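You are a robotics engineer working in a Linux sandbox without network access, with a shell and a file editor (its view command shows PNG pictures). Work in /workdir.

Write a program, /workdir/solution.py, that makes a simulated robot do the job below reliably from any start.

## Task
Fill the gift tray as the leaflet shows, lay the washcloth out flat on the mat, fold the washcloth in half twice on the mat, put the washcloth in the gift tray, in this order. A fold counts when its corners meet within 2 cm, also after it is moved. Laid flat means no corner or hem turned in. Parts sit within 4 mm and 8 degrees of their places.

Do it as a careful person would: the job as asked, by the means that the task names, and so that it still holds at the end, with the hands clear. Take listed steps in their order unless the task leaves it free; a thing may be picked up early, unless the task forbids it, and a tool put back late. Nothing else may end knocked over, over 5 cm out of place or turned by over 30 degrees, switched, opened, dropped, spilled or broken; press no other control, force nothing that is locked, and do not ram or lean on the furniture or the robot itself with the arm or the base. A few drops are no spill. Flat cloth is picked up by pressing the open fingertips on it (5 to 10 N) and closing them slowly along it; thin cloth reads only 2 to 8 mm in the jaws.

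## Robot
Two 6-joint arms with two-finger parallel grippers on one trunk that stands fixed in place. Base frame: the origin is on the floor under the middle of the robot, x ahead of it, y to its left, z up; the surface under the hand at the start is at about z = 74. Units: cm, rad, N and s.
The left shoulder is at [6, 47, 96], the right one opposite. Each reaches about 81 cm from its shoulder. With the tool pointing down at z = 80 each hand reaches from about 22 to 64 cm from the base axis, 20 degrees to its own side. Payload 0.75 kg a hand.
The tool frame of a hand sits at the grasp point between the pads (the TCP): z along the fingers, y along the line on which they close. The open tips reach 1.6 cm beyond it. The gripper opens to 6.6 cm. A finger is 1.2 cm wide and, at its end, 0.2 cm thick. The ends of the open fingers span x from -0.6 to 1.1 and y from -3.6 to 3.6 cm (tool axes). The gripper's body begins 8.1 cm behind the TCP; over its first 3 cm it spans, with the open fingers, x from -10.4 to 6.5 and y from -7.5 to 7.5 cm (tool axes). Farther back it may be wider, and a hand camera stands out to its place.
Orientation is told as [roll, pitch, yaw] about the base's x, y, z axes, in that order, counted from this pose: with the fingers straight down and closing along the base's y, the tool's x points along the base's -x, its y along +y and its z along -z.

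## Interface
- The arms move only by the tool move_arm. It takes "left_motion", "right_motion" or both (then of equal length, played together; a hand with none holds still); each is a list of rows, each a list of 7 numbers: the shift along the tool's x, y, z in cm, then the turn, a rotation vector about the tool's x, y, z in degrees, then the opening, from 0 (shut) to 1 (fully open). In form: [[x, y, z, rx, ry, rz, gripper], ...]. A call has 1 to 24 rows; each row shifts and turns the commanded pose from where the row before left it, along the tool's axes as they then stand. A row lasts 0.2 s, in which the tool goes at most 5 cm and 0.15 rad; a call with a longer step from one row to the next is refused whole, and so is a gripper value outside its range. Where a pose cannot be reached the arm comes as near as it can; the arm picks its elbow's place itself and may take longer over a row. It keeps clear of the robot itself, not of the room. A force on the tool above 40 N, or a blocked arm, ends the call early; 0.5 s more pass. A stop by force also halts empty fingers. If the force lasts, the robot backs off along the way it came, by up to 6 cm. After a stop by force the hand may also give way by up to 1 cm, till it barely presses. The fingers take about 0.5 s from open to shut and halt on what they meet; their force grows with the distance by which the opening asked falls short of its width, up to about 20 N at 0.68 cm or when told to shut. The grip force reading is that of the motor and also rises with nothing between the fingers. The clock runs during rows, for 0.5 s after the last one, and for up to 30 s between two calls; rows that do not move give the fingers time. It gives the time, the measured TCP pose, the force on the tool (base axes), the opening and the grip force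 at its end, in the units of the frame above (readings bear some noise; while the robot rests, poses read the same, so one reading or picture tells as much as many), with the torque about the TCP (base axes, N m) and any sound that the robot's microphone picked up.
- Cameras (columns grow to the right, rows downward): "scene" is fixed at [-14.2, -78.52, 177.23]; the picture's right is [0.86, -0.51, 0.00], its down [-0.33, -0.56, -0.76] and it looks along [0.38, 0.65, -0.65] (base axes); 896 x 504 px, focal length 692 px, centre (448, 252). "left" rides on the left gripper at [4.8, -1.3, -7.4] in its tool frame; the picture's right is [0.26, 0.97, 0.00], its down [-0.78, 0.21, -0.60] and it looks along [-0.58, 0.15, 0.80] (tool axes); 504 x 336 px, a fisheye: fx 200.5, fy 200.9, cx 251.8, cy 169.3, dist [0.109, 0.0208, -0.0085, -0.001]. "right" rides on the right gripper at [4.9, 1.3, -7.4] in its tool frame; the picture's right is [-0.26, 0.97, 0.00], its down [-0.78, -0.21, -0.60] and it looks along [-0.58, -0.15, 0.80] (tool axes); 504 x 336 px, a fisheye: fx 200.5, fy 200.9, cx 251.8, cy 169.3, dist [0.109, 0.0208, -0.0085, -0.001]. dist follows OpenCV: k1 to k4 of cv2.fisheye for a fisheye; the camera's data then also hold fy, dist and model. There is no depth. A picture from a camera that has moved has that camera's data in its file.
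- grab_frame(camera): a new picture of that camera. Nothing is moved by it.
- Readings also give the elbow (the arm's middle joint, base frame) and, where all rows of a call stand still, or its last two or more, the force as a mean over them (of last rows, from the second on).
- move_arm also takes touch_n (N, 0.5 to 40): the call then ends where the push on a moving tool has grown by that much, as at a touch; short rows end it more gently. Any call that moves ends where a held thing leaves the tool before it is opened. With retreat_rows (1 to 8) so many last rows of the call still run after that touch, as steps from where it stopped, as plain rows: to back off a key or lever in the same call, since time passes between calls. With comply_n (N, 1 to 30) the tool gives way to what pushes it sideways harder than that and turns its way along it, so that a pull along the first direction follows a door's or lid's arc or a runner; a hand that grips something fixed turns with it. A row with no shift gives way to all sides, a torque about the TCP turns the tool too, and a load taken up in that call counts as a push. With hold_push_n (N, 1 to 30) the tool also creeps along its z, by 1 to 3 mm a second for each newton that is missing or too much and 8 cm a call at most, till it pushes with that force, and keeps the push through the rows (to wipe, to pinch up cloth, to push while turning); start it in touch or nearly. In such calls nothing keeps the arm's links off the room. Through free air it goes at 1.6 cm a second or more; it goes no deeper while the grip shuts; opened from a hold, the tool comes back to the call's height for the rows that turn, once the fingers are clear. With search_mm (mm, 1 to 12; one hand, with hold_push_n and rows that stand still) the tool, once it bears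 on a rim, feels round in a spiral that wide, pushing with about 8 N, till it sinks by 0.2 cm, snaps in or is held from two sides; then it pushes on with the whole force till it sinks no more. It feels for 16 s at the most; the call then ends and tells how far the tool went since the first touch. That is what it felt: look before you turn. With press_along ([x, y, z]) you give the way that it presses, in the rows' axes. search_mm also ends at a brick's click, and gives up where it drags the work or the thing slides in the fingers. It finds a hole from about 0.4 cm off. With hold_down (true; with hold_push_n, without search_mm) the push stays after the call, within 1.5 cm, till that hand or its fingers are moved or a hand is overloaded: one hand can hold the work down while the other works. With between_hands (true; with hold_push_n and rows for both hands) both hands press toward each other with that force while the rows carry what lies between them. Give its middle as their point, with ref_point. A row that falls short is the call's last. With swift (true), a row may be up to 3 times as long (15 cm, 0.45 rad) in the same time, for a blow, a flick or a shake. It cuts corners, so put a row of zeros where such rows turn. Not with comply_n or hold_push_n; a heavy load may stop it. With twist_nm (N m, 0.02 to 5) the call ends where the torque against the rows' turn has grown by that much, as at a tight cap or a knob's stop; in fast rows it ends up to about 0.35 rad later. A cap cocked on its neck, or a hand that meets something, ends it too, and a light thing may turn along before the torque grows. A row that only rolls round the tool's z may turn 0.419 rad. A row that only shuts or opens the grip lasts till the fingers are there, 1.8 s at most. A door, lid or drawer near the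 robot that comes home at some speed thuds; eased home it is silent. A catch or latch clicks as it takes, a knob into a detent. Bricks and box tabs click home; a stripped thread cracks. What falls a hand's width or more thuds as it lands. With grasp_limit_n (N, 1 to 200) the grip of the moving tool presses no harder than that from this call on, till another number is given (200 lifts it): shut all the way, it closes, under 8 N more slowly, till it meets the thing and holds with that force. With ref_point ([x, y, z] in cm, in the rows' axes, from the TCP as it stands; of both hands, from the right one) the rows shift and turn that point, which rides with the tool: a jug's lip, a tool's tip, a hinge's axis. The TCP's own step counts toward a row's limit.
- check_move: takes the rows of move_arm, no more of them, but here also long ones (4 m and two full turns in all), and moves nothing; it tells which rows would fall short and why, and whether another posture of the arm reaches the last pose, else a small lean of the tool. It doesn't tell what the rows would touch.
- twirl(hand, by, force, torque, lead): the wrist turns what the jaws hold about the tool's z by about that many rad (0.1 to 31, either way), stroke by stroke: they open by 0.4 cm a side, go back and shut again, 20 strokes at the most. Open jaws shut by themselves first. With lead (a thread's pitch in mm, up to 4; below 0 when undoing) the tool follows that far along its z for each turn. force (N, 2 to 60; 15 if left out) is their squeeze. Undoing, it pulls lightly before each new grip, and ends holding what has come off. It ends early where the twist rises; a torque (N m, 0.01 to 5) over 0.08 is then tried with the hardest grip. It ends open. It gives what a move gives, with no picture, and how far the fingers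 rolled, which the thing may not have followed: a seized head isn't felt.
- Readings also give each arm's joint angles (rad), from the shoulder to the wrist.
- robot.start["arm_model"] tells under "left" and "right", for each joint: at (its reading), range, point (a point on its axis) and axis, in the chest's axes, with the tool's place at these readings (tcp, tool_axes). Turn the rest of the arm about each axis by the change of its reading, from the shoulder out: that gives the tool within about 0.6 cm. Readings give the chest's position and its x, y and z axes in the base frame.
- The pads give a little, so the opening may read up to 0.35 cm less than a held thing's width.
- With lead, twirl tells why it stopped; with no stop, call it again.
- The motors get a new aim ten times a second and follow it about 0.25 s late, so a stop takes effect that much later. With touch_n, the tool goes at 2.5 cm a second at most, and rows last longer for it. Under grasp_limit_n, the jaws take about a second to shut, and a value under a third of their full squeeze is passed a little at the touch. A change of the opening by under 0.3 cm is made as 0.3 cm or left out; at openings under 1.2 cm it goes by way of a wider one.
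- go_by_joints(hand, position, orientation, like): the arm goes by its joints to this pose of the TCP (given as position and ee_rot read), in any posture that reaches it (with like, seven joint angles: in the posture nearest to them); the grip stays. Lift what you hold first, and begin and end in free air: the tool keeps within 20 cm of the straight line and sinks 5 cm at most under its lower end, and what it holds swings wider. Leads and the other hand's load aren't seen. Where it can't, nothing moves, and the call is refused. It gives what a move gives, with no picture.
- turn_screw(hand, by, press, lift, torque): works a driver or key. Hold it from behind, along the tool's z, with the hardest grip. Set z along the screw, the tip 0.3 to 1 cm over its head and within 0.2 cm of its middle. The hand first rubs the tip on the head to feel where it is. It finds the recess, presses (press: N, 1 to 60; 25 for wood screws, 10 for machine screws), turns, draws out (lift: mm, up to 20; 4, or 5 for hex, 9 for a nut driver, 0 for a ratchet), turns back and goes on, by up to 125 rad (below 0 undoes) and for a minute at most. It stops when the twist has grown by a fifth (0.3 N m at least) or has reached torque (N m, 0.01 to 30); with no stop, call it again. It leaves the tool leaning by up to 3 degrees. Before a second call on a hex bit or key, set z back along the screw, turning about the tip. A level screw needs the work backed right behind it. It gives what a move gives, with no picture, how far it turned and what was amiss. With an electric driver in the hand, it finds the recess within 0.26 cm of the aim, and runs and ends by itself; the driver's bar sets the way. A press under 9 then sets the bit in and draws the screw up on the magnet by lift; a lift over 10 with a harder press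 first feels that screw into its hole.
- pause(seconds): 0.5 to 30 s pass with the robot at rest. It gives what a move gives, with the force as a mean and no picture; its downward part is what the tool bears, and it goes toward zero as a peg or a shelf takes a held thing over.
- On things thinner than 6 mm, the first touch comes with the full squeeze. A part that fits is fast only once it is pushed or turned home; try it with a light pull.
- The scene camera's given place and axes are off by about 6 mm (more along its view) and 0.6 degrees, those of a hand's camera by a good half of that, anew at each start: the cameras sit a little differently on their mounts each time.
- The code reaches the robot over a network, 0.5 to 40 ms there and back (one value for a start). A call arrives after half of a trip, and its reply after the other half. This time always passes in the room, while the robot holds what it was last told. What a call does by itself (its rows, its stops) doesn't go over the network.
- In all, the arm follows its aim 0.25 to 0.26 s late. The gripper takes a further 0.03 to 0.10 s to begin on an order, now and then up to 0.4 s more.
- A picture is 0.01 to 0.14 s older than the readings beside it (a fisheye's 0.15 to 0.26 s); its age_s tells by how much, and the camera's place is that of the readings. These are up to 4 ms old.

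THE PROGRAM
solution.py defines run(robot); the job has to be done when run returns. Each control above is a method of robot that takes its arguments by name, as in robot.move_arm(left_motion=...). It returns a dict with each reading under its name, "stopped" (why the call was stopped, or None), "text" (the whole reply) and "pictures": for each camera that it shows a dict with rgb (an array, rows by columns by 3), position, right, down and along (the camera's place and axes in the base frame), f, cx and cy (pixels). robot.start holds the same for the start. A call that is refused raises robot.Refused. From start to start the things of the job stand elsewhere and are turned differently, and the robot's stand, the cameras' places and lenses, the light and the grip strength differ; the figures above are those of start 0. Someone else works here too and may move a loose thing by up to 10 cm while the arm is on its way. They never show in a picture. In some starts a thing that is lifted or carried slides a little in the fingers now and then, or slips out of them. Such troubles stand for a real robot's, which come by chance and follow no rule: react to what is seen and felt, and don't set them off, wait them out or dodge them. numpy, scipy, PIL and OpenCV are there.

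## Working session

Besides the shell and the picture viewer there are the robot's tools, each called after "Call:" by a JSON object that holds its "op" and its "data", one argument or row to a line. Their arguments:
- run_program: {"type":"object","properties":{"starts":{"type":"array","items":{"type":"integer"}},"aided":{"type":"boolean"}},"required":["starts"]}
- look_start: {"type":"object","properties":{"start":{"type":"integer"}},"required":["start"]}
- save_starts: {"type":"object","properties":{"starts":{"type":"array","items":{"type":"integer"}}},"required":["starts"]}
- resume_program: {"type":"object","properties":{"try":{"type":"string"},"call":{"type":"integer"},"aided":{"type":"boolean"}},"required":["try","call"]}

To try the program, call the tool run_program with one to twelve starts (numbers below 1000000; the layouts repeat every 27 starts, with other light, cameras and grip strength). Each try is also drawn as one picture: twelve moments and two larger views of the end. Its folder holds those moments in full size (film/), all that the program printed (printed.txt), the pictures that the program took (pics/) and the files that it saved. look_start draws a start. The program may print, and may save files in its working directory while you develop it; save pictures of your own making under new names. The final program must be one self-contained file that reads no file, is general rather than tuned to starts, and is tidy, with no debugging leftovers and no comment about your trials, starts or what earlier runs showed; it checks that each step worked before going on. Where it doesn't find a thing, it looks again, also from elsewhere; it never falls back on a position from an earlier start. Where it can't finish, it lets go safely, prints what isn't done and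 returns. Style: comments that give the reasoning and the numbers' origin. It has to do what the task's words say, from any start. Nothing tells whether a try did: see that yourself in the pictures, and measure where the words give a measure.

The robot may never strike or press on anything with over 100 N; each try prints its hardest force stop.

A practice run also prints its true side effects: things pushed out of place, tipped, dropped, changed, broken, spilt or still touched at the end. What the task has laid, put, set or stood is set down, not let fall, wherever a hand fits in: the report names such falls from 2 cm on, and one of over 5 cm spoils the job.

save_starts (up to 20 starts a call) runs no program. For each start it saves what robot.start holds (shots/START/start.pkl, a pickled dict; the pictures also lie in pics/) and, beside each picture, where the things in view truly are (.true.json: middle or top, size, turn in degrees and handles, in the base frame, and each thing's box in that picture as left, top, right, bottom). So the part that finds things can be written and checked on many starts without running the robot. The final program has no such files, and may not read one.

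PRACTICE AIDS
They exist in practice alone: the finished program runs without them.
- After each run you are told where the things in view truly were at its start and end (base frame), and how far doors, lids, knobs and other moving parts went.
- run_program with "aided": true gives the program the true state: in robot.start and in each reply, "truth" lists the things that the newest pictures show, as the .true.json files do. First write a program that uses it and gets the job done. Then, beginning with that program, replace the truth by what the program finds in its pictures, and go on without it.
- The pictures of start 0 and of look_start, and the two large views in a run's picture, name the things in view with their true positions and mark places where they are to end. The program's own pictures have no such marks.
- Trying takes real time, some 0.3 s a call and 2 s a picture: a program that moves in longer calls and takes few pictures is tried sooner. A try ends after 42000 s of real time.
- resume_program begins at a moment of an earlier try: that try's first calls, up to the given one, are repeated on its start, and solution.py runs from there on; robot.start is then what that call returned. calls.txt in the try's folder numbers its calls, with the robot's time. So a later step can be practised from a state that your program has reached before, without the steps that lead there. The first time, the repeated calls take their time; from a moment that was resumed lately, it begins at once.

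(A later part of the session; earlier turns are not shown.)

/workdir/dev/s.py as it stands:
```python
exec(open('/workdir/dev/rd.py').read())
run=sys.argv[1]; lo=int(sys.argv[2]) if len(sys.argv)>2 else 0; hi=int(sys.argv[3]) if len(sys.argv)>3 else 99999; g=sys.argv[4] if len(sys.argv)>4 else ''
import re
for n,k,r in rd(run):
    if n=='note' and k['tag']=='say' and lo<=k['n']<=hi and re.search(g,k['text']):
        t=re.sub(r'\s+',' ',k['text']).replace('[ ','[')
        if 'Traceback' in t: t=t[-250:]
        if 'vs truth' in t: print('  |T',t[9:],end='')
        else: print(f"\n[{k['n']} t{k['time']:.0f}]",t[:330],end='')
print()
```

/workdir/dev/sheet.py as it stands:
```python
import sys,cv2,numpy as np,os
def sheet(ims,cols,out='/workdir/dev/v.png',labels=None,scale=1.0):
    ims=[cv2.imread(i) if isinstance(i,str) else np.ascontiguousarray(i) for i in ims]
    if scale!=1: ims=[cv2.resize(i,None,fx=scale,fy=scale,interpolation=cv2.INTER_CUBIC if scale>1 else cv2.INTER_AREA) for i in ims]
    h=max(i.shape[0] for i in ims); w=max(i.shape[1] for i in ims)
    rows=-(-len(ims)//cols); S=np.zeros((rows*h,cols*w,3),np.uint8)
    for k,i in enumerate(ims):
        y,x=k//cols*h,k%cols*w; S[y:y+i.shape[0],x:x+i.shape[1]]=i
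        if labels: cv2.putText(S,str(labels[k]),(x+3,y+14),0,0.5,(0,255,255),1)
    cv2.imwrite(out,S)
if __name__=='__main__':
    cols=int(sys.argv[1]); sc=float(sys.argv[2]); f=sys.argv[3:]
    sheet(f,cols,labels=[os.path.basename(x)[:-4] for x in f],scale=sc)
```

```bash
cd /workdir; cat src/h_spread.py src/g_outline.py
```

```text
# ---------------------------------------------------------------------------
# Laying the cloth out flat
# ---------------------------------------------------------------------------

CLOTH_LAYER = 0.25   # one layer, as the jaws read it
HOVER = 11.0         # from this height the camera sees 4 cm round the fingertips' aim
PRESS = 0.8          # the arm gives by 1 cm to 8 N, so an aim this deep presses with 6 N
PINCH = 4.0          # the opening before a pinch; it takes up about half as much cloth


def tips_of(M):
    return apply(M, TIPS)


def level(v):
    return np.asarray(v) * (1, 1, 0)


class Pinch:
    """A way to pinch a tip: the hand's yaw and pose, how far inside the tip it aims,
    and how many layers lie there."""

    def __init__(self, tip, yaw, inset, layers, tool, cost):
        self.tip, self.yaw, self.inset, self.layers, self.tool, self.cost = tip, yaw, inset, layers, tool, cost


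class Spreader(Packer):
    """Cloth that hangs from two points has true corners lowest, and they come to lie
    free when it is laid down trailing. Hung from two neighbouring corners it is a flat
    sheet. So it is laid again and again, from the two tips that look most like these."""

    def cloth_centre(self):
        """Where the flat cloth is to lie: wholly on the mat, which leaves 4.1 cm each way, and
        else between the arms and so far ahead that the plate lets the hands at its near hem."""
        x, y = self.mat[:2, 3]
        return np.array([np.clip(43.2, x - 2.8, x + 3.3), np.clip(0, y - 2.6, y + 2.6), MAT_TOP])

    def clear_of_things(self, M, opening):
        """Inside the tray, whose place is known to 1 mm, the fingers may touch the floor and come nearer to things."""
        points, margin = self.obstacles(), 0.8
        if self.in_tray(tips_of(M)):
            points, margin = points[points[:, 2] > TABLE + TRAY_FLOOR + 0.3], 0.25
        return not self.clashes(M, hand_solids(opening, margin), points)

    def in_tray(self, points):
        """Whether points lie in the tray's free part, or at most over its walls."""
        return (np.abs(apply(inv(self.things[TRAY].pose), points) - CLOTH_PLACE)[..., :2] < TRAY.size[0] / 2).all()

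    def hands_meet(self, tools):
        """Whether the hands come within 2 cm, along the line between them, if one or both go to new poses."""
        left, right = (tools.get(arm, arm.tool) for arm in self.arms)
        across = unit(level((left - right)[:3, 3]))
        return (apply(left, HAND_CORNERS) @ across).min() - (apply(right, HAND_CORNERS) @ across).max() < 2

    def go(self, paths, speed=25.0, **options):
        if not self.move_both(paths, speed, **options):
            raise Lost("a hand was stopped on its way")

    # ---- looking

    def in_sight(self, eye, points):
        """For each of some points, whether none of the known things hides it."""
        frames = [(inv(thing.pose), part.solid) for thing in self.known() for part in thing.shape.parts]
        return np.all([entry(apply(M, eye), apply(M, points) - apply(M, eye), solid) > 1 for M, solid in frames], axis=0)

    def see_cloth(self):
        """Pictures of the cloth's last place, from more sides till all its outline is seen."""
        centre, views = np.r_[self.cloth_at[:2], MAT_TOP], []
        arms = [arm for arm in self.arms if arm.side * centre[1] > -22]
        for arm in self.arms:
            self.rise(arm)
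            if arm not in arms:
                self.make_way(arm, pose(centre))
        for turn, ahead in ((90, 0), (0, -10), (0, 9)):
            poses = {arm: arm.viewing(centre + (ahead, 8 * arm.side * (len(arms) - 1), 0), 38, -arm.side * turn, 15, 7)
                     for arm in arms}
            poses = {arm: M for arm, M in poses.items() if M is not None}
            if poses:
                self.go({arm: [M] for arm, M in poses.items()}, openings={arm: FULL_OPEN for arm in poses})
                views += [self.look(arm) for arm in poses]
                outline = Outline(views, ((14, centre[1] - 32), (72, centre[1] + 32)), in_sight=self.in_sight)
                if len(views) > 1 and outline.real.all():
                    break
        return outline if views else None

    def find_cloth(self):
        """The cloth's outline. If it isn't where it was left, the whole table is searched."""
        for turn in (0, 60, None):
            outline = self.see_cloth()
            # Even heaped or folded twice it covers some 200 square cm.
            if outline and outline.area > 100 and outline.real.mean() > 0.8:
                self.cloth_at = outline.middle
                return outline
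            if turn is not None:
                self.cloth_at = Outline(self.survey(turn), self.area()).middle
        raise Trouble("the washcloth was not found")

    def on_mat(self, points):
        """Whether points lie on the mat, as nearly as the pictures can tell that."""
        return np.abs(apply(inv(self.mat), points)[:, :2]).max() < MAT_HALF + 0.4

    def lies_flat(self, outline, within):
        """A corner that is turned in strays from the square, and a hem shortens two sides."""
        corners, stray = outline.box()
        sides = norm(corners - np.roll(corners, 1, axis=0))
        say("flat?", sides, round(stray, 2), round(outline.area), corners[:, :2].ravel())
        return outline.real.mean() > 0.9 and stray < 0.9 and np.abs(sides - CLOTH_SIDE).max() < within

    # ---- pinching

    def pinch_pose(self, arm, point, yaw, opening=PINCH):
        """The most upright pose with the fingertips on a point, or None. Both have to
        touch, so the hand may lean only about the line along which they close."""
        for tilt in sorted(range(-42, 43, 6), key=abs):
            M = Grip(point + UP * 0.6 * abs(np.sin(np.radians(tilt))), yaw + 90, 0, opening, tilt).tool
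            if arm.can(M, raised(M, -PRESS), self.above(arm, M)) and self.clear_of_things(raised(M, 0.4), opening):
                # The wrist needs some roll left for the moves that follow.
                return M if abs(arm.solve(M)[5]) < 2.75 else None
        return None

    @staticmethod
    def above(arm, M):
        return arm.leaning(backed(M, HOVER))

    def ground(self, point, layers=0):
        """The place under a point on the mat, the table or the tray's floor, or on cloth that lies there."""
        floor = TABLE + TRAY_FLOOR if self.in_tray(point) else self.floor(point)
        return np.r_[point[:2], floor + layers * CLOTH_LAYER]

    def pinches(self, arm, tip, layers=1):
        """The ways in which a hand can pinch a tip, best first. Closing along the tip's
        direction, one finger stays outside and the other draws the tip up between them.
        Closing across it, both have to stand on the cloth. After a miss they aim farther in.
        Of several layers they take the top one alone, if both stand well inside its edges."""
        found = []
        for turn in range(-180, 180, 30):
            across = abs(np.sin(np.radians(turn)))
            yaw, inset = bearing(tip.outward) + 90 + turn, 0.5 + 1.6 * across ** 2 + min(self.misses, 2)
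            inset = inset if layers == 1 else 4.5 + across
            M = self.pinch_pose(arm, self.ground(tip.point - inset * tip.outward, layers), yaw)
            if M is not None:
                yaw = arm.azimuth(tip.point) + wrap(yaw - arm.azimuth(tip.point))
                found.append(Pinch(tip, yaw, inset, layers, M, 0.5 * across ** 2 + lean_of(M) / 120))
        return sorted(found, key=lambda pinch: pinch.cost)

    def press_and_close(self, targets, depth=PRESS):
        """Presses open fingertips on the cloth and shuts them; returns where they came down."""
        self.go({arm: [backed(M, 1.6)] for arm, M in targets.items()}, 15)
        self.go({arm: [backed(M, 0.9)] for arm, M in targets.items()}, 5)
        self.go({arm: [raised(M, -depth)] for arm, M in targets.items()}, 4, free=False)
        places = {arm: tips_of(arm.tool) for arm in targets}
        forces = [arm.force.copy() for arm in targets]
        self.grip(list(targets), 0)
        say("pinch", *[f"{arm.name} off {places[arm] - tips_of(M)} F {f} w {arm.width} lean {lean_of(M):.0f}" for (arm, M), f in zip(targets.items(), forces)])
        return places

    def take_tip(self, arm, pinch):
        """From above a tip: sees where it now is, and pinches it."""
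        before = pinch.tip
        outline = Outline([self.look(arm)], (before.point[:2] - 11, before.point[:2] + 11))
        # The other hand's pinch draws the cloth along by up to 4 cm. A mere hem is the last choice.
        found = [(norm(tip.point - before.point) + extra, tip) for extra, tips in ((0, outline.tips()), (3.5, outline.hems(0.6)))
                 for tip in tips if tip.outward @ before.outward > 0.5]
        distance, tip = min(found, key=lambda pair: pair[0], default=(np.inf, None))
        if distance > 5.5:
            raise Lost("the cloth's tip is no longer where it was")
        say("tip moved", (tip.point - before.point)[:2], np.round(tip.angles))
        M = self.pinch_pose(arm, self.ground(tip.point - pinch.inset * tip.outward, pinch.layers), pinch.yaw)
        if M is None:
            options = [option for option in self.pinches(arm, tip, pinch.layers) if not self.hands_meet({arm: option.tool})]
            if not options:
                raise Lost("the cloth's tip is out of reach")
            M, pinch.yaw = options[0].tool, options[0].yaw
            self.go({arm: [self.above(arm, M)]})
        self.press_and_close({arm: M})
        if arm.width < CLOTH_LAYER / 2:
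            self.misses += 1
            raise Lost(f"the {arm.name} hand missed the cloth")
        return tips_of(M)

    # ---- carrying

    @staticmethod
    def carrying(arm, point, yaw):
        """The most upright pose with the fingertips at a point, or as near as the plate allows."""
        M = arm.reaching(point, yaw, 0, TIPS)
        while arm.meets_plate(shifted(M, -0.5 * AHEAD)):
            M = shifted(M, 0.5 * AHEAD)
        return M

    def lay_paths(self, holds, end, way, length, drag):
        """Paths that lay down cloth which hangs so long, with the hands ending round a point.
        `holds` gives each hand's offset and yaw. The hands advance by `drag` more than they sink,
        most of it while the lowest hem lands, so that it is swept back and not turned under."""
        steps = ((-length - drag, length + 2.5), (2.5 - length - drag / 3, length - 2.5), (-3, 3.2), (0, 1.0))
        return {arm: [self.carrying(arm, end + offset + along * way + height * UP, yaw) for along, height in steps]
                for arm, (offset, yaw) in holds.items()}

    def feasible(self, paths):
        return all(arm.can(*path) and all(self.clear_of_things(M, 3.0) for M in path[-2:]) for arm, path in paths.items())

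    def release(self, arms, way=np.zeros(3), opening=3.0):
        """Opens the jaws and draws them off the way that the pinched part should fall."""
        self.grip(arms, opening)
        paths = {arm: [arm.leaning(shifted(arm.tool, way + height * UP), TIPS) for height in (2.5, 11)] for arm in arms}
        for arm, path in paths.items():
            if not arm.can(*path):
                path[:] = [backed(arm.tool, distance) for distance in (2.5, 11)]
        self.move_both(paths, 12)

    def put_down(self):
        """After a mishap, lowers whatever cloth the hands hold to the mat before they let go."""
        arms, centre, paths = [arm for arm in self.arms if arm.opening == 0], self.cloth_centre()[:2], {}
        for arm in arms:
            point = tips_of(arm.tool)
            path = [self.carrying(arm, (*np.clip(point[:2], centre - (8, 14), centre + (8, 14)), z), -arm.side * 45)
                    for z in (point[2], MAT_TOP + 3)]
            if self.busy(arm) and point[2] > MAT_TOP + 5 and arm.can(*path):
                paths[arm] = path
        if paths:
            self.move_both(paths, 12)
        if arms:
            self.cloth_at = np.mean([tips_of(arm.tool) for arm in arms], axis=0)
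            self.release(arms)

    # ---- laying it out with one hand

    def lane(self, arm):
        """Paths for trailing the cloth from one corner, 40 cm long, across free ground
        where both hands can reach it and as near to its place on the mat as that allows."""
        points, choices = self.obstacles()[::5, :2], []
        goal = self.cloth_centre()
        for x, y, turn in itertools.product((38, 41), np.arange(-12, 13, 3), (15, 30, 45)):
            way = heading(-arm.side * (90 + turn))
            end = np.array([x, y, MAT_TOP]) + 19 * way
            # The cloth is narrow at the hand, and 12 cm to either side farther back.
            room = min(cdist([(end - back * way)[:2]], points).min() - width for back, width in ((0, 4), (15, 11), (27, 12), (39, 5)))
            choices.append((abs(y - goal[1] / 2) + turn / 10 + 3 * max(0.0, -room) + max(0.0, 31 - end[0]), len(choices), end, way))
        for _, _, end, way in sorted(choices):
            paths = self.lay_paths({arm: (0, -arm.side * 45)}, end, way, 37.5, 2)
            if self.feasible(paths):
                return paths, end, way
        raise Trouble("there is no room to lay the washcloth down")

    def lay_from_one(self, arm, pinch):
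        paths, end, way = self.lane(arm)
        self.make_way(self.other(arm), pose((0, -arm.side * 30, 0)))
        self.go({arm: [self.above(arm, pinch.tool)]}, openings={arm: PINCH})
        point = self.take_tip(arm, pinch)
        # Straight up at first, so that the cloth is not dragged over its neighbours.
        heights = (3, 24, 41) if self.in_tray(point) else (3, 24)
        self.go({arm: [self.carrying(arm, point + UP * height, pinch.yaw) for height in heights]}, 15)
        self.cloth_at, self.held = end - 19 * way, [end]
        self.go(paths, 16)
        self.release([arm], way)

    # ---- laying it out with both hands

    def pair_score(self, outline, first, second):
        """How much two tips look like neighbouring corners that have not just been tried."""
        distance = norm(first.point - second.point)
        crooked = min(sum(outline.bulge(a.index, b.index)) for a, b in ((first, second), (second, first)))
        hem = np.exp(-((distance - 29) / 3) ** 2 - (crooked / 3.5) ** 2)
        tried = sum(any(norm(tip.point - point) < 6 for point in self.held) for tip in (first, second))
        return (first.squareness + second.squareness + hem - 0.08 * max(0.0, 25 - distance, distance - 31)
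                - (0, 0.15, 1.5)[tried])

    def best_pair(self, outline, tips, options):
        """Pinches for both hands, or None. The tips are to end side by side, and a hand that
        turns against that swing would leave a twist in the cloth."""
        best, chosen = 0.0, None
        pairs = [(self.pair_score(outline, left, right), left, right) for left, right in itertools.permutations(tips, 2)
                 if 19 < norm(left.point - right.point) < 38 and (left.point - right.point)[1] > -6]
        for score, left, right in sorted(pairs, key=lambda pair: -pair[0]):
            swing = wrap(90 - bearing(left.point - right.point))
            if score <= best:
                break
            for pinches in itertools.product(options(self.left, left), options(self.right, right)):
                twists = sum(abs(pinch.yaw + swing + 90 * arm.side) > 90 for arm, pinch in zip(self.arms, pinches))
                value = score - sum(pinch.cost for pinch in pinches) / 2 - 0.25 * twists - abs(swing) / 400
                if value > best and not self.hands_meet({arm: pinch.tool for arm, pinch in zip(self.arms, pinches)}):
                    best, chosen = value, pinches
        say("pair", round(best, 2), *[f"{p.tip.point[:2]} sq {p.tip.squareness:.2f} cost {p.cost:.2f}" for p in chosen or ()])
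        return chosen

    def abreast(self, middle, span, swing=0.0, yaws=None):
        """Both hands side by side round a point, their line turned by so many degrees."""
        return {arm: [self.carrying(arm, middle + arm.side * span / 2 * heading(90 + swing),
                                    yaws[arm] if yaws else -45 * arm.side)] for arm in self.arms}

    def span(self):
        return norm(tips_of(self.left.tool) - tips_of(self.right.tool))

    def stretch(self, middle, span):
        """Draws the hands apart till they fall short by 0.8 cm, which takes 3 N."""
        while span < 33 and self.span() > span - 0.8:
            span = max(span + 2.0, 23.0)
            self.go(self.abreast(middle, span), 8, free=False)
            say("stretch", round(span, 1), round(self.span(), 2), self.left.force, self.right.force, self.left.width, self.right.width)
        return self.span() - 0.2

    def lay_from_two(self, pinches):
        pinches, points = dict(zip(self.arms, pinches)), {}
        self.go({arm: [self.above(arm, pinch.tool)] for arm, pinch in pinches.items()}, openings={arm: PINCH for arm in pinches})
        self.held = [pinch.tip.point for pinch in pinches.values()]
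        # The tip that is harder to reach comes first, before it is drawn farther away.
        for arm, pinch in sorted(pinches.items(), key=lambda item: -lean_of(item[1].tool)):
            points[arm] = self.take_tip(arm, pinch)
            # A little slack lets the other pinch draw the cloth its way.
            slack = 1.2 * unit(pinches[self.other(arm)].tip.point - points[arm])
            self.go({arm: [self.carrying(arm, points[arm] + slack + 3 * UP, pinch.yaw)]}, 10)
        line = level(points[self.left] - points[self.right])
        centre, span, swing = self.cloth_centre(), norm(line) - 1.2, wrap(bearing(line) - 90)
        start, top = sum(points.values()) / 2, centre + (-18, 0, 34)
        halfway = self.abreast((start + top) / 2 + 4 * UP, span, swing / 2,
                               {arm: (pinch.yaw - 45 * arm.side) / 2 for arm, pinch in pinches.items()})
        self.go({arm: halfway[arm] + path for arm, path in self.abreast(top, min(span, 33)).items()}, 16)
        span = self.stretch(top, min(span, 33))
        way = AHEAD
        holds = {arm: (arm.side * span / 2 * heading(90), -45 * arm.side) for arm in self.arms}
        # The pinches have taken up 1 cm of the cloth at true corners, and up to 2.4 cm elsewhere.
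        length, end = CLOTH_SIDE - 2.4, centre + (CLOTH_SIDE / 2 - 1) * way
        self.cloth_at, self.held = centre, [end + offset + 2 * way for offset, _ in holds.values()]
        self.go(self.lay_paths(holds, end, way, length, 5), 14, free=False)
        self.release(self.arms, way)

    def lay_again(self, outline, tips, afresh=False, layers=1):
        """Lays the cloth down anew: from two of some tips if it can, or else from one.
        `afresh` asks for one that is no corner, since cloth that hangs from there opens."""
        known = {}

        def options(arm, tip):
            if (arm, tip.index) not in known:
                known[arm, tip.index] = self.pinches(arm, tip, layers)
            return known[arm, tip.index]

        pair = None if afresh else self.best_pair(outline, tips, options)
        if pair:
            return self.lay_from_two(pair)
        tips = tips + outline.hems(8)
        for tip in sorted(tips, key=lambda tip: self.chance.uniform(0, 0.3 + self.misses) + tip.squareness * (1 if afresh else -1)):
            for arm in sorted(self.arms, key=lambda arm: -arm.side * tip.point[1]):
                if options(arm, tip):
                    say("one hand", arm.name, tip.point[:2], round(tip.squareness, 2))
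                    return self.lay_from_one(arm, options(arm, tip)[0])
        raise Trouble("the washcloth lies out of reach")


# ---------------------------------------------------------------------------
# The cloth as seen from above
# ---------------------------------------------------------------------------

CLOTH_SIDE = 29.7   # measured on the flat cloth
CELL = 0.2          # the size of a pixel on the table, seen from 40 cm


def cloth_hull(views, area):
    """Points that all pictures show as cloth: the room that it may take."""
    layers = []
    for z in TABLE + np.array([0.5, 2.0, 3.5, 5.0]):
        grid = level_grid(*area, 1.0, z)
        seen, cloth = (sum(view.at(image(view), grid) for view in views) for image in
                       (lambda view: view.clear, lambda view: view.mask("cloth")))
        layers.append(grid[(seen > 1.5) & (cloth > 0.7 * seen)])
    return np.vstack(layers)


class Tip:
    """A convex corner of the outline: its number on the outline, its place, the
    direction in which it points and its angles (degrees) at 2.5 and 6 cm from it."""

    def __init__(self, index, point, outward, angles):
        self.index, self.point, self.outward, self.angles = index, point, outward, angles
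        # A true corner of the cloth is square at both distances.
        self.squareness = np.exp(-np.sum(((np.array(angles) - 90) / (28, 35)) ** 2))


class Outline:
    """The largest patch of a level plane that no picture shows as anything but cloth.
    A part that stands up hides ground from one side only, so two sides give its footprint."""

    def __init__(self, views, area, z=MAT_TOP + 0.25, cell=CELL, in_sight=None):
        grid = level_grid(*area, cell, z)
        shown = np.array([view.at(view.clear, grid) > 0.99 for view in views])
        cloths = np.array([view.at(view.mask("cloth"), grid) for view in views])
        if in_sight:   # a thing that stands in the way tells nothing of what lies behind it
            for view, own, disputed in zip(views, shown, shown & (cloths < 0.5) & (cloths.max(0) > 0.5)):
                own[disputed] = in_sight(view.eye, grid[disputed] + 0.4 * UP)
        cloth, seen = np.where(shown, cloths, 1.0).min(0), shown.any(0)
        patch = cv2.morphologyEx(np.uint8((cloth > 0.5) & seen), cv2.MORPH_CLOSE, disc(2))
        patch = cv2.morphologyEx(patch, cv2.MORPH_OPEN, disc(1))
        contours = cv2.findContours(patch, cv2.RETR_EXTERNAL, cv2.CHAIN_APPROX_NONE)[0]
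        contour = max(contours, key=cv2.contourArea, default=np.zeros((1, 1, 2), np.int32))
        self.area = cv2.contourArea(contour) * cell ** 2
        columns, rows = contour[:, 0].T
        # Evenly spaced points, anticlockwise, and whether the pictures show what lies beyond each.
        points = gaussian_filter1d(grid[rows, columns], 1.2, axis=0, mode="wrap")
        lengths = np.cumsum(norm(points - np.roll(points, 1, axis=0)))
        marks = np.arange(0, lengths[-1] + 1e-9, CELL)
        self.points = np.array([np.interp(marks, lengths, axis) for axis in points.T]).T
        open_view = cv2.erode(np.uint8(seen), disc(2), borderValue=0)
        self.real = np.interp(marks, lengths, open_view[rows, columns]) > 0.99
        self.middle = self.points.mean(0)

    def angles(self, distance):
        """The inner angle at each point, between the points so far before and after it."""
        before, after = (np.roll(self.points, int(way * distance / CELL), axis=0) - self.points for way in (1, -1))
        return np.degrees(np.arctan2(np.cross(after, before)[:, 2], (before * after).sum(1))) % 360, unit(unit(before) + unit(after))

    def tips(self):
        (near, inward), (far, _) = self.angles(2.5), self.angles(6.0)
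        span = int(2.5 / CELL)
        sharpest = minimum_filter1d(near, 2 * span + 1, mode="wrap")
        whole = minimum_filter1d(self.real, 2 * span + 1, mode="wrap")
        return [Tip(k, self.points[k], -inward[k], (near[k], far[k]))
                for k in np.flatnonzero((near == sharpest) & (near < 140) & whole)]

    def hems(self, step):
        """Points at even steps along the outline, as tips that are not square at all."""
        along = unit(np.roll(self.points, -8, axis=0) - np.roll(self.points, 8, axis=0))
        return [Tip(k, self.points[k], np.cross(along[k], UP), (180, 180))
                for k in range(0, len(self.points), int(step / CELL)) if self.real[k]]

    def bulge(self, first, second):
        """How far the outline stands out, and in, from the straight line between two of
        its points, going anticlockwise from the first."""
        part = np.roll(self.points, -first, axis=0)[:(second - first) % len(self.points) + 1]
        beside = np.cross(part - part[0], unit(part[-1] - part[0]))[:, 2]
        return beside.max(), -beside.min()

    def box(self):
        """The corners of the four-sided figure whose sides fit the outline, anticlockwise,
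        and the farthest that the outline strays from it."""
        corners = cv2.boxPoints(cv2.minAreaRect(np.float32(self.points[:, :2]))).astype(float)
        corners = corners[np.argsort([bearing(corner - corners.mean(0)) for corner in corners])]
        points = self.points[:, :2]
        for _ in range(3):
            along = unit(np.roll(corners, -1, axis=0) - corners)
            normals = np.c_[along[:, 1], -along[:, 0]]
            beside = points @ normals.T - (corners * normals).sum(1)
            lines = []
            for side in range(4):
                own = points[(beside.argmax(1) == side) & self.real]
                own = own if len(own) > 5 else corners[[side, (side + 1) % 4]]
                dx, dy, x, y = cv2.fitLine(np.float32(own), cv2.DIST_HUBER, 0.3, 0.01, 0.01).ravel()
                lines.append(np.cross([x, y, 1.0], [x + dx, y + dy, 1.0]))
            crossings = np.cross(np.roll(lines, 1, axis=0), lines)
            corners = crossings[:, :2] / np.where(np.abs(crossings[:, 2:]) < 1e-6, 1e-6, crossings[:, 2:])
        stray = max(np.abs(beside.max(1)).max(), cdist(corners, points).min(1).max() - 0.4)
        return np.c_[corners, np.full(4, self.points[0, 2])], stray
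```

```bash
cd /workdir; cat dev/e19.py dev/build.sh dev/t_mid.py dev/t_e18.py; ls runs 2>/dev/null | tail -12; ls | head -40
```

```text
# ---- whole pipeline with truth logging ----
LIMIT = 1400
ORDER = [0, 1, 2, 5, 8, 10, 13, 19, 24]
class TimeUp(Exception): pass
def cloth_truth():
    w = LOG.truth['washcloth']; return apply(G, w['own_corners']), w['lies_open']
def report(tag, **k):
    C, o = cloth_truth(); LOG.note('state', name=tag, C=C, open=o, B=apply(G, LOG.truth['washcloth']['corners']), centre=apply(G, LOG.truth['washcloth']['centre']), **k); return C
_see = Spreader.see_cloth
def see_cloth(self):
    if LOG.time > LIMIT + (90 if self.late else -110): raise TimeUp()
    n = LOG.n; o = _see(self)
    if o is not None: LOG.note('outline', first=n, points=o.points, real=o.real, truth=cloth_truth())
    report('seen'); return o
Spreader.see_cloth = see_cloth
Folder.late = False; Folder.order = None; Folder.variant = 0
def stage(self, tag, arm=None, **k):
    arm = arm or self.folding_arm(); A = self.folding_arm(); both = (A, self.other(A))
    report(tag, tip=tips_of(arm.tool), w=arm.width, F=arm.force, lean=round(lean_of(arm.tool)), order=self.order, variant=self.variant, tools=[a.tool for a in both], ws=[a.width for a in both], Fs=[a.force for a in both], **k)
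Folder.stage = stage
def hem_stage(self, tag, corners=None):
    A = self.folding_arm(); self.stage(tag, seen=corners and [corners[a].point for a in (A, self.other(A))])
Folder.hem_stage = hem_stage
_spread, _inspect, _judge, _take = Folder.spread, Folder.inspect, Folder.judge, Worker.take_packet
def spread(self):
    self.late = False; corners = _spread(self); C = report('FLAT'); self.late = True
    side = self.folding_arm().side; self.order = [int(np.argmax(C[:, :2] @ v)) for v in ((1, side), (1, -side), (-1, -side), (-1, side))]
    return corners
def inspect(self, corner, offsets):
    n = LOG.n; report('preinspect'); _inspect(self, corner, offsets)
    report('inspect', first=n, stage=corner.stage, point=corner.point, axes=corner.axes, order=self.order, sights=self.layers.sights[corner.stage])
def true_gap(order=None):
    C = cloth_truth()[0][:, :2]
    return cdist(C, C).max() if order is None else max(norm(C[order[0]] - C[order[3]]), norm(C[order[1]] - C[order[2]]))
def judge(self, strictness):
    _judge(self, 0); stages = list(self.layers.sights)
    report('judge', odds=self.layers.odds(), misfit=np.median(self.layers.misfit(self.layers.luck)), stages=stages, base=self.layers.base, variant=self.variant)
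    if max(stages) < ON_MAT and true_gap(self.order) > 2.6: raise Lost('bad strip')
    if max(stages) == ON_MAT and true_gap() > 2.8: raise Lost('bad packet')
Folder.spread, Folder.inspect, Folder.judge = spread, inspect, judge
PACKET_VIEWS[IN_TRAY] = (8, 17, -11, -20)
PATIENCE = (900, 1400, 1750, 9000), PATIENCE[1]
VARIANTS = dict(N=(np.array([-2.4, -2.25]), np.array([3.4, 4.2]), 15), F=(np.array([-3.8, -2.25]), np.array([2.4, 3.6]), 10))
_put = Worker.put_in_tray
def put_in_tray(self):
    global PACKET_GRIP, PACKET_MIDDLE, PACKET_TURN
    self.variant = 'NF'[(self.index + self.count) % 2]; self.count += 1
    PACKET_GRIP, PACKET_MIDDLE, PACKET_TURN = VARIANTS[self.variant]
    way, out = _put(self); LOG.grab_frame(camera='scene'); report('placed', way=way, out=out, tray=self.things[TRAY].pose, true_tray=tpose('tray')); return way, out
Worker.put_in_tray = put_in_tray
def cloth_main(p, lay):
    p.index = ORDER.index(lay) if lay in ORDER else lay; p.count = 0; p.chance = np.random.default_rng(lay)
    p.do_cloth(); report('DONE'); print('done', round(LOG.time))
    p.check_gifts(); audit(p, 'checked')
    while LOG.time < LIMIT - 200:
        p.late = False; p.cloth_points = p.cloth_at[None]; p.do_cloth(); report('DONE')
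def main(robot):
    global G
    p = Worker(robot); p.mat, views = calibrate(p); lay = layout()
    LOG.note('cal', mat=p.mat, errors={a.name: a.errors for a in p.arms}, mounts={a.name: a.mounts for a in p.arms})
    G = p.mat @ inv(upright(*LOG.truth['mat']['top'], 0))
    p.take_stock(views); audit(p, 'stock')
    try: p.fill_tray(); audit(p, 'filled'); print('filled', round(LOG.time))
    except Trouble as e:
        say('RIGID FAILED', traceback.format_exc()); print('RIGID', e); p.stand_clear()
    try: cloth_main(p, lay)
    except TimeUp: pass
    except Trouble as e: say('CLOTH FAILED', traceback.format_exc()); print('CLOTH', e)
    p.stand_clear()
run = logged(main)
#!/bin/bash
cd /workdir; cat src/[a-y]_*.py dev/log.py dev/xc.py "$@" > solution.py; python3 -c "import ast;ast.parse(open('solution.py').read())" && python3 -m pyflakes solution.py 2>/dev/null | head
"""Where the packet's middle comes to lie relative to the fingertips"""
exec(open('/workdir/dev/rd.py').read())
def f(v): return '('+','.join(f'{x:5.1f}' for x in v)+')'
T={}
for run in runs(*sys.argv[1:]):
    S={}; log=rd(run); G=calG(log); tray=None
    for n,k,r in log:
        t=tdict(r.get('truth'))
        if 'gift tray' in t: tray=truepose(t,TRAY,G)
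        if n!='note' or k['tag']!='state': continue
        S[k['name']]=k
        if k['name']=='cdone':
            M=S['claid']['tools']; M=min(M,key=lambda M:norm(tips_of(M)-S['claid']['tip'])); out=-unit(level(M[:3,2])); out=unit(level(M[:3,1]))*np.sign(out@M[:3,1])
            diag=level(k['C'].mean(0)-k['centre']); way=np.cross(UP,out); way*=np.sign(way@diag); A=np.c_[way,out]
            if cdist(k['C'][:,:2],k['C'][:,:2]).max()>3.6: continue
            v=k['variant']; row=np.r_[(S['claid']['tip']-k['centre'])@A,45-bearing(diag@A)]
            T.setdefault(v if v=='real' or k.get('mat') is None else v[0]+v[3],[]).append(row)
            if k.get('mat') is None: print(run[-3:],v,f(row),'in tray',f(apply(inv(tray),k['centre'])[:2]-CLOTH_PLACE[:2]),'corner',f(apply(inv(tray),k['C'].mean(0))[:2]-CLOTH_PLACE[:2]))
for v,a in sorted(T.items(),key=lambda x:str(x[0])): print(v,len(a),f(np.mean(a,0)),f(np.std(a,0)))
"""Carry factorial: changes of the corner modes in the packet's own frame."""
import sys; sys.path.insert(0,'/workdir/dev')
from rd import *
def f(v): return '('+','.join(f'{x:5.2f}' for x in v)+')'
def gap(C): return cdist(C[:,:2],C[:,:2]).max()
def modes(P): return np.r_[(P[1]-P[0])[:2],(P[2]-P[3])[:2],(P[2]+P[3]-P[0]-P[1])[:2]/2]
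rows=[]
for run in runs(*[a for a in sys.argv[1:] if a[0]!='-']):
    log=rd(run); S={}; nth=0
    for n,k,r in log:
        if n!='note' or k['tag']!='state': continue
        nm=k['name']; S[nm]=k
        if nm=='released': nth=0
        if nm in('cdone','cundone'):
            b=S['before']; det=np.sign(np.cross(b['d'],-b['h'])[2]); o=np.array(b['order'])[[1,2,3,0]]; k0=S['cbefore']
            def frame(k):
                d=unit(level(k['C'].mean(0)-k['centre'])); return np.c_[spin(-45*det)@d,spin(45*det)@d,UP]
            m0=modes(k0['C'][o]@frame(k0)); m1=modes(k['C'][o]@frame(k)); d=m1-m0
            turn=wrap(bearing(frame(k)[:,0])-bearing(frame(k0)[:,0]))*det
            w=S['cshut']['w']; w2=S['chang']['w'] if nm=='cdone' else 0
            rows.append((run[-3:],k['variant'],nth,w,w2,gap(k0['C']),gap(k['C']),m0,d,nm))
            print(run[-3:],nth,f"{k['variant']:4} w{w:.2f} {w2:.2f} l{S['cshut']['lean']} t{turn:4.0f} {gap(k0['C']):.2f}->{gap(k['C']):.2f} |",*[f(v) for v in m0.reshape(3,2)],'d',*[f(v) for v in d.reshape(3,2)],'UNDONE'*(nm=='cundone')); nth+=1
pickle.dump(rows,open('/tmp/carry.pkl','wb'))
030_start433
030_start434
030_start445
031_start459
031_start460
031_start461
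031_start464
031_start467
031_start469
031_start472
031_start478
031_start483
dev
pics
runs
shots
solution.py
src
src_024
src_029
src_031
start0
```

```bash
cd /workdir; python3 dev/t_mid.py 031; python3 dev/t_e18.py 031
```

```text
460 F (  2.4,  4.6, -3.3) in tray (  1.4, -0.3) corner ( -4.6,  7.1)
460 N (  2.7,  5.7,-18.5) in tray (  1.5,  0.2) corner ( -5.5,  6.5)
460 F (  2.6,  5.1, -0.6) in tray (  2.3, -0.6) corner ( -3.2,  6.9)
461 N (  1.3,  5.2,-24.5) in tray ( -2.9, -0.9) corner (  3.8, -6.4)
464 F (  2.5,  5.8, -8.0) in tray (  0.1,  2.4) corner ( -6.8, -4.0)
464 N (  3.3,  6.7,-21.1) in tray (  0.9,  2.4) corner ( -4.4, -4.4)
469 F (  2.7,  4.3, -1.7) in tray ( -0.9,  0.9) corner (  4.5, -6.7)
469 N (  2.8,  5.3,-13.2) in tray ( -1.9,  0.5) corner (  4.2, -6.3)
483 N (  3.4,  4.6, -6.9) in tray ( -0.1,  0.8) corner (  7.1, -4.5)
483 F (  2.3,  4.7, -2.8) in tray (  2.1,  0.8) corner ( -3.5, -6.8)
483 N (  3.3,  5.1,-11.1) in tray (  0.0,  1.2) corner (  7.0, -4.8)
F 5 (  2.5,  4.9, -3.3) (  0.1,  0.5,  2.5)
N 6 (  2.8,  5.4,-15.9) (  0.7,  0.7,  6.1)
460 0 F    w1.16 1.11 l27 t -96 2.04->2.09 | ( 0.51,-0.18) ( 1.08, 0.53) ( 1.19, 0.29) d ( 0.05,-0.25) ( 0.22,-0.47) (-0.21, 0.75) 
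460 0 N    w1.16 1.11 l27 t -86 1.90->2.21 | ( 0.41,-0.28) ( 1.28, 0.45) ( 1.05, 0.09) d (-0.21, 0.28) (-0.18,-0.49) ( 0.42, 0.56) 
460 0 F    w1.27 1.13 l27 t -97 1.80->1.81 | ( 0.62,-0.36) ( 0.96, 0.76) ( 1.00, 0.01) d ( 0.02,-0.33) ( 0.13,-0.05) (-0.13, 0.51) 
461 0 N    w1.22 1.13 l24 t-170 2.26->2.21 | ( 1.05,-0.95) (-0.39, 2.22) (-0.71,-0.11) d (-0.60, 0.24) ( 1.67,-1.07) (-0.62, 0.61) 
464 0 F    w1.33 1.25 l20 t 173 1.84->1.77 | ( 0.50,-0.12) ( 1.36, 1.24) (-0.28, 0.51) d (-0.50, 0.22) ( 0.30,-0.61) (-0.23, 0.25) 
464 0 N    w1.45 1.29 l25 t 179 1.94->3.52 | ( 0.83,-0.78) ( 0.85, 1.53) ( 1.09,-0.16) d (-0.16, 2.73) (-0.10,-0.99) ( 0.44, 1.63) 
469 0 F    w1.13 1.06 l27 t 161 1.51->1.68 | (-1.18,-0.23) ( 1.30, 0.05) ( 0.27,-0.17) d ( 0.20, 0.65) ( 0.36, 0.20) (-0.11, 0.41) 
469 0 N    w1.28 1.22 l20 t 161 1.49->1.79 | ( 0.49,-0.71) ( 0.90, 0.29) ( 0.31, 0.90) d (-0.40, 0.11) ( 0.49,-0.36) ( 0.31, 0.10) 
483 0 N    w2.07 1.12 l26 t-128 1.66->2.94 | ( 1.00,-0.41) ( 0.72, 1.49) ( 0.45,-0.45) d (-0.15,-0.20) (-0.99, 0.18) ( 1.15,-0.40) 
483 0 F    w1.43 1.29 l27 t -41 1.60->1.70 | ( 0.57,-0.44) ( 0.59, 1.26) ( 0.20, 0.74) d (-0.17, 0.24) ( 0.13, 0.28) ( 0.02,-0.45) 
483 0 N    w1.46 1.20 l27 t-122 1.50->1.60 | ( 0.40,-0.20) ( 0.90, 1.20) (-0.15,-0.70) d ( 0.18, 0.21) (-0.46,-0.21) ( 0.85,-0.22) 
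```

```bash
cd /workdir; python3 dev/s.py 031_start464 440 860 'size|LOST|odds|wall' | head -30; echo; python3 dev/s.py 031_start461 700 900 'size|LOST|odds|wall' | head; echo; python3 dev/s.py 031_start483 500 1000 'size|LOST|odds|wall' | head -30; echo;  python3 dev/s.py 031_start460 500 1000 'size|LOST|odds|wall' | head -30; cat dev/t_in.py
```

```text
[447 t610] size [15.32 16.07] 228 93.0
[467 t643] odds 0.775
[484 t673] wall 9 9
[484 t673] wall 0 0
[484 t673] wall 0 0
[484 t673] wall 9 9
[503 t700] size [16.14 19.3 ] 232 -100.0
[503 t700] LOST Lost('the washcloth is not folded in half')
[609 t848] size [30.08 15.43] 438 91.0
[632 t887] odds 0.735
[632 t887] LOST Lost('bad strip')
[744 t1190] size [30.17 15.68] 441 96.0
[766 t1229] odds 0.68
[786 t1259] size [15.33 15.78] 223 97.0
[806 t1293] odds 0.64
[822 t1322] wall 8 8
[822 t1322] wall 1 1
[822 t1322] wall 1 1
[822 t1322] wall 7 7
[841 t1350] size [13.95 24.66] 222 -110.0
[841 t1350] LOST Lost('the washcloth is not folded in half')


[701 t1141] size [29.44 15.7 ] 415 87.0
[723 t1181] odds 0.42
[742 t1213] size [15.03 15.7 ] 208 90.0
[763 t1248] odds 0.43
[780 t1278] wall 10 10
[780 t1278] wall 6 6
[780 t1278] wall 0 0
[780 t1278] wall 0 0
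[802 t1307] size [14.22 16.7 ] 193 -81.0


[517 t718] odds 0.485
[537 t748] size [15.31 15.73] 225 -90.0
[557 t782] odds 0.535
[572 t809] wall 14 14
[572 t809] wall 0 0
[572 t809] wall 4 4
[572 t809] wall 0 0
[591 t837] size [15.36 16.11] 211 44.0
[591 t837] LOST Lost('the right hand cannot reach [60. -36. 84.]')
[665 t949] size [30.68 15.43] 442 -92.0
[688 t987] odds 0.665
[708 t1017] size [14.88 16.45] 225 -96.0
[728 t1045] odds 0.475
[741 t1078] wall 0 0
[741 t1078] wall 0 0
[741 t1078] wall 0 0
[741 t1078] wall 10 10
[760 t1208] size [16.31 16.42] 235 -52.0
[760 t1208] LOST Lost('the washcloth does not lie in its place')
[845 t1331] size [29.98 15.8 ] 443 -90.0
[868 t1368] odds 0.77
[888 t1398] size [14.75 15.53] 216 -90.0
[908 t1426] odds 0.915
[922 t1451] wall 14 14
[922 t1451] wall 0 0
[922 t1451] wall 5 5
[922 t1451] wall 0 0
[941 t1479] size [15.79 15.7 ] 206 39.0
[941 t1479] LOST Lost('the right hand cannot reach [59. -37. 84.]')


[667 t928] size [30.04 15.42] 446 87.0
[690 t968] odds 0.72
[709 t996] size [15.23 15.58] 225 88.0
[729 t1026] odds 0.55
[746 t1117] wall 0 0
[746 t1117] wall 0 0
[746 t1117] wall 6 6
[746 t1117] wall 11 11
[765 t1143] size [15.03 16.65] 221 -6.0
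[780 t1163] odds 0.68
[864 t1283] size [30.47 15.61] 444 86.0
[887 t1322] odds 0.74
[906 t1350] size [15.43 15.55] 225 86.0
[926 t1381] odds 0.74
[943 t1410] wall 0 0
[943 t1410] wall 0 0
[943 t1410] wall 2 2
[943 t1410] wall 12 12
[962 t1436] size [17.29 15.86] 233 -9.0
[962 t1436] LOST Lost('the washcloth does not lie in its place')
"""Pictures of the inspections at a stage, rectified on the floor, with the true corners' shadows"""
exec(open('/workdir/dev/rd.py').read())
ims=[];lab=[]; stage=int(sys.argv[1])
for run in runs(*sys.argv[2:]):
    log=rd(run)
    for n,k,r in log:
        if n=='note' and k['tag']=='state' and k['name']=='inspect' and k['stage']==stage and len(ims)<30:
            C=k['C'][k['order']][[1,2,3,0]]; V=views(log,only=set(range(k['first']+1,k['n']+1)))
            for v in V[:5]:
                im=bgr(v); 
                for c,col in zip(v.project(C),((255,0,0),(0,255,0),(0,255,255),(255,0,255))): cv2.circle(im,tuple(np.int32(c.round())),1,col,-1)
                m=np.uint8(v.mask('cloth')); im[(m>0)&(cv2.erode(m,disc(1))==0)]=(255,255,255)
                u=v.project(C.mean(0)); ims.append(cv2.resize(cv2.getRectSubPix(im,(110,90),tuple(map(float,u))),None,fx=2.5,fy=2.5,interpolation=cv2.INTER_CUBIC)); lab.append(f"{run[-3:]} {((v.eye-k['point'])@k['axes']).round()}")
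            while len(ims)%5: ims.append(ims[0]*0); lab.append('')
sheet(ims,5,labels=lab,scale=1.0)
```

```bash
cd /workdir; cat dev/rd.py | head -80; cat dev/restore.py; cat dev/t_pics.py
```

```text
import sys,pickle,glob; sys.path.insert(0,'/workdir/dev')
import os,time
SRC=sorted(glob.glob('/workdir/src/[a-y]_*.py'))
exec(''.join(open(f).read() for f in SRC))
from sheet import sheet
np.set_printoptions(precision=2,suppress=True,linewidth=200)
import functools
@functools.lru_cache(2)
def _chunk(run,k): return pickle.load(open(f'/workdir/runs/{run}/pics_{k}.pkl','rb'))
class Pic(dict):
    def __getitem__(s,key):
        v=dict.__getitem__(s,key)
        return cv2.imdecode(_chunk(s.run,v//70)[v%70],cv2.IMREAD_UNCHANGED) if key=='rgb' else v
def rd(run):
    log=pickle.load(open(f'/workdir/runs/{run}/log.pkl','rb'))
    for n,k,r in log[1:]:
        for c,p in list((r.get('pictures') or {}).items()):
            if isinstance(p['rgb'],int): r['pictures'][c]=Pic(p); r['pictures'][c].run=run
    return log
def runs(*prefixes): return sorted(f.split('/')[-2] for r in prefixes for f in glob.glob(f'/workdir/runs/{r}*/log.pkl'))
def calls(log): return [e for e in log if e[0] not in ('note','start')]
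def tdict(tr): return {a['name']+('_goal' if 'top' in a and a['name']=='gift tray' else ''):a for a in tr or []}
def views(log, final=True, only=None):
    """Views of a log; calibration pictures get the final calibration"""
    st=log[0][2]; arms={h:Arm(h,st) for h in ('left','right')}; out=[]; tr=tdict(st.get('truth'))
    cal=[k for n,k,r in log if n=='note' and k['tag']=='cal']
    for n,k,r in log:
        if r.get('truth'): tr={**tr,**tdict(r['truth'])}
        if n=='grab_frame': pic=r['pictures'][k['camera']]
        if n=='note' and k['tag']=='view' and (only is None or k['n'] in only):
            a=arms[k['arm']]; a.q=k['q']; a.errors=k['errors']; a.mounts=k['mounts']; a.width=k['width']
            if final and cal and k['n']<=cal[0]['n']: a.errors=cal[0]['errors'][a.name]; a.mounts=cal[0]['mounts'][a.name]
            v=View(pic,a.tool@a.mount(),a); v.balance(k['colour']); v.truth=tr; v.n=k['n']; v.width=a.width; out.append(v)
    return out
def bgr(v): return np.uint8(v.rgb[:,:,::-1]).copy()
def TPv(v,name): a=v.truth[name]; return upright(*a['centre'],a.get('yaw',0))
def rectify(v,F,xr,yr,res,z=0):
    X,Y=np.meshgrid(np.arange(xr[0],xr[1],res),np.arange(yr[1],yr[0],-res))
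    uv=v.project(apply(F,np.stack([X,Y,np.full_like(X,z)],-1))).astype(np.float32)
    return cv2.remap(bgr(v),uv[...,0],uv[...,1],cv2.INTER_CUBIC)
def says(run, grep=''):
    for n,k,r in rd(run):
        if n=='note' and k['tag']=='say' and grep in k['text']: print(f"[{k['n']} t{k['time']:.0f}]",k['text'])
def shots(log):
    """(call number, camera, picture, scene tag)"""
    out=[]; n=0
    for i,(nm,k,r) in enumerate(log):
        if nm in('note','start'): continue
        n+=1
        if nm=='grab_frame':
            nx=log[i+1][1] if i+1<len(log) else {}
            out.append((n,k['camera'],r['pictures'][k['camera']],nx.get('name','')))
    return out
def crop(p,P,half=130):
    C=inv(camera_pose(p)); c=apply(C,P); u=np.array([p['cx'],p['cy']])+p['f']*c[:2]/c[2]; h=int(half*140/c[2])
    im=cv2.getRectSubPix(np.ascontiguousarray(p['rgb'][:,:,::-1]),(3*h,2*h),tuple(map(float,u))); return cv2.resize(im,(504,336),interpolation=cv2.INTER_CUBIC)
def film(run,lo=0,hi=9999,cams=('scene','left','right'),cols=5,scale=0.75,P=(40,0,85),half=130,out='/workdir/dev/v.png',show=True):
    S=[s for s in shots(rd(run)) if lo<=s[0]<=hi and s[1] in cams]
    ims=[crop(p,P,half) if c=='scene' else p['rgb'][:,:,::-1] for n,c,p,t in S]; lab=[f'{run[-2:]} {n} {c[0]} {t}' for n,c,p,t in S]
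    if show: sheet(ims,cols,labels=lab,scale=scale,out=out)
    return ims,lab
TN={'tray':'gift tray','insert':'wooden insert','candle':'lavender candle','bottle':'bath salts bottle','lip balm':'lip balm','soap':'honey soap','card':'gift card','card rest':'card rest'}
SHAPES=[TRAY,INSERT,CANDLE,BOTTLE,BALM,SOAP,CARD,REST]
def calG(log):
    cal=[k for n,k,r in log if n=='note' and k['tag']=='cal'][0]
    for n,k,r in log:
        t=tdict(r.get('truth'))
        if 'mat' in t: return cal['mat']@inv(upright(*t['mat']['top'],0))
def truepose(tr,sh,G):
    a=tr[TN[sh.name]]; return G@upright(*a['centre'],a['yaw'])@pose((0,0,-a['size'][2]/2))
"""A Worker in the state of a logged run (calibration, things from the truth) at a call number"""
exec(open('/workdir/dev/rd.py').read())
def say(*a): pass
class Dummy:
    def __init__(s,start): s.start=start
def restore(run,upto):
    log=rd(run); p=Worker(Dummy(log[0][2])); cal=[k for n,k,r in log if n=='note' and k['tag']=='cal'][0]; p.mat=cal['mat']; G=calG(log); tr={}; c=0; last=None
    for a in p.arms: a.errors=cal['errors'][a.name]; a.mounts=cal['mounts'][a.name]
    for n,k,r in log:
        if n not in('note','start'):
            c+=1
            if c>upto: break
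        if r.get('truth'): tr.update(tdict(r['truth']))
        if 'left_position' in r and 'left_joint angles' in r: last=r
    for a in p.arms: a.read(last); a.lose_aim()
    T=p.things
    for sh in SHAPES:
        if TN[sh.name] in tr: T[sh].settle(truepose(tr,sh,G),None if sh in(TRAY,REST) else T[TRAY] if sh is INSERT else T[INSERT])
    return p,log,tr,G
def states(log,name): return [k for n,k,r in log if n=='note' and k['tag']=='state' and k['name']==name]
exec(open('/workdir/dev/rd.py').read())
log=rd(sys.argv[1]); ns=[int(a) for a in sys.argv[2:]]
S=[s for s in shots(log) if s[0] in ns]
sheet([s[2]['rgb'][:,:,::-1] for s in S],2 if len(S)<5 else 3,labels=[str(s[0]) for s in S],scale=1.0)
```

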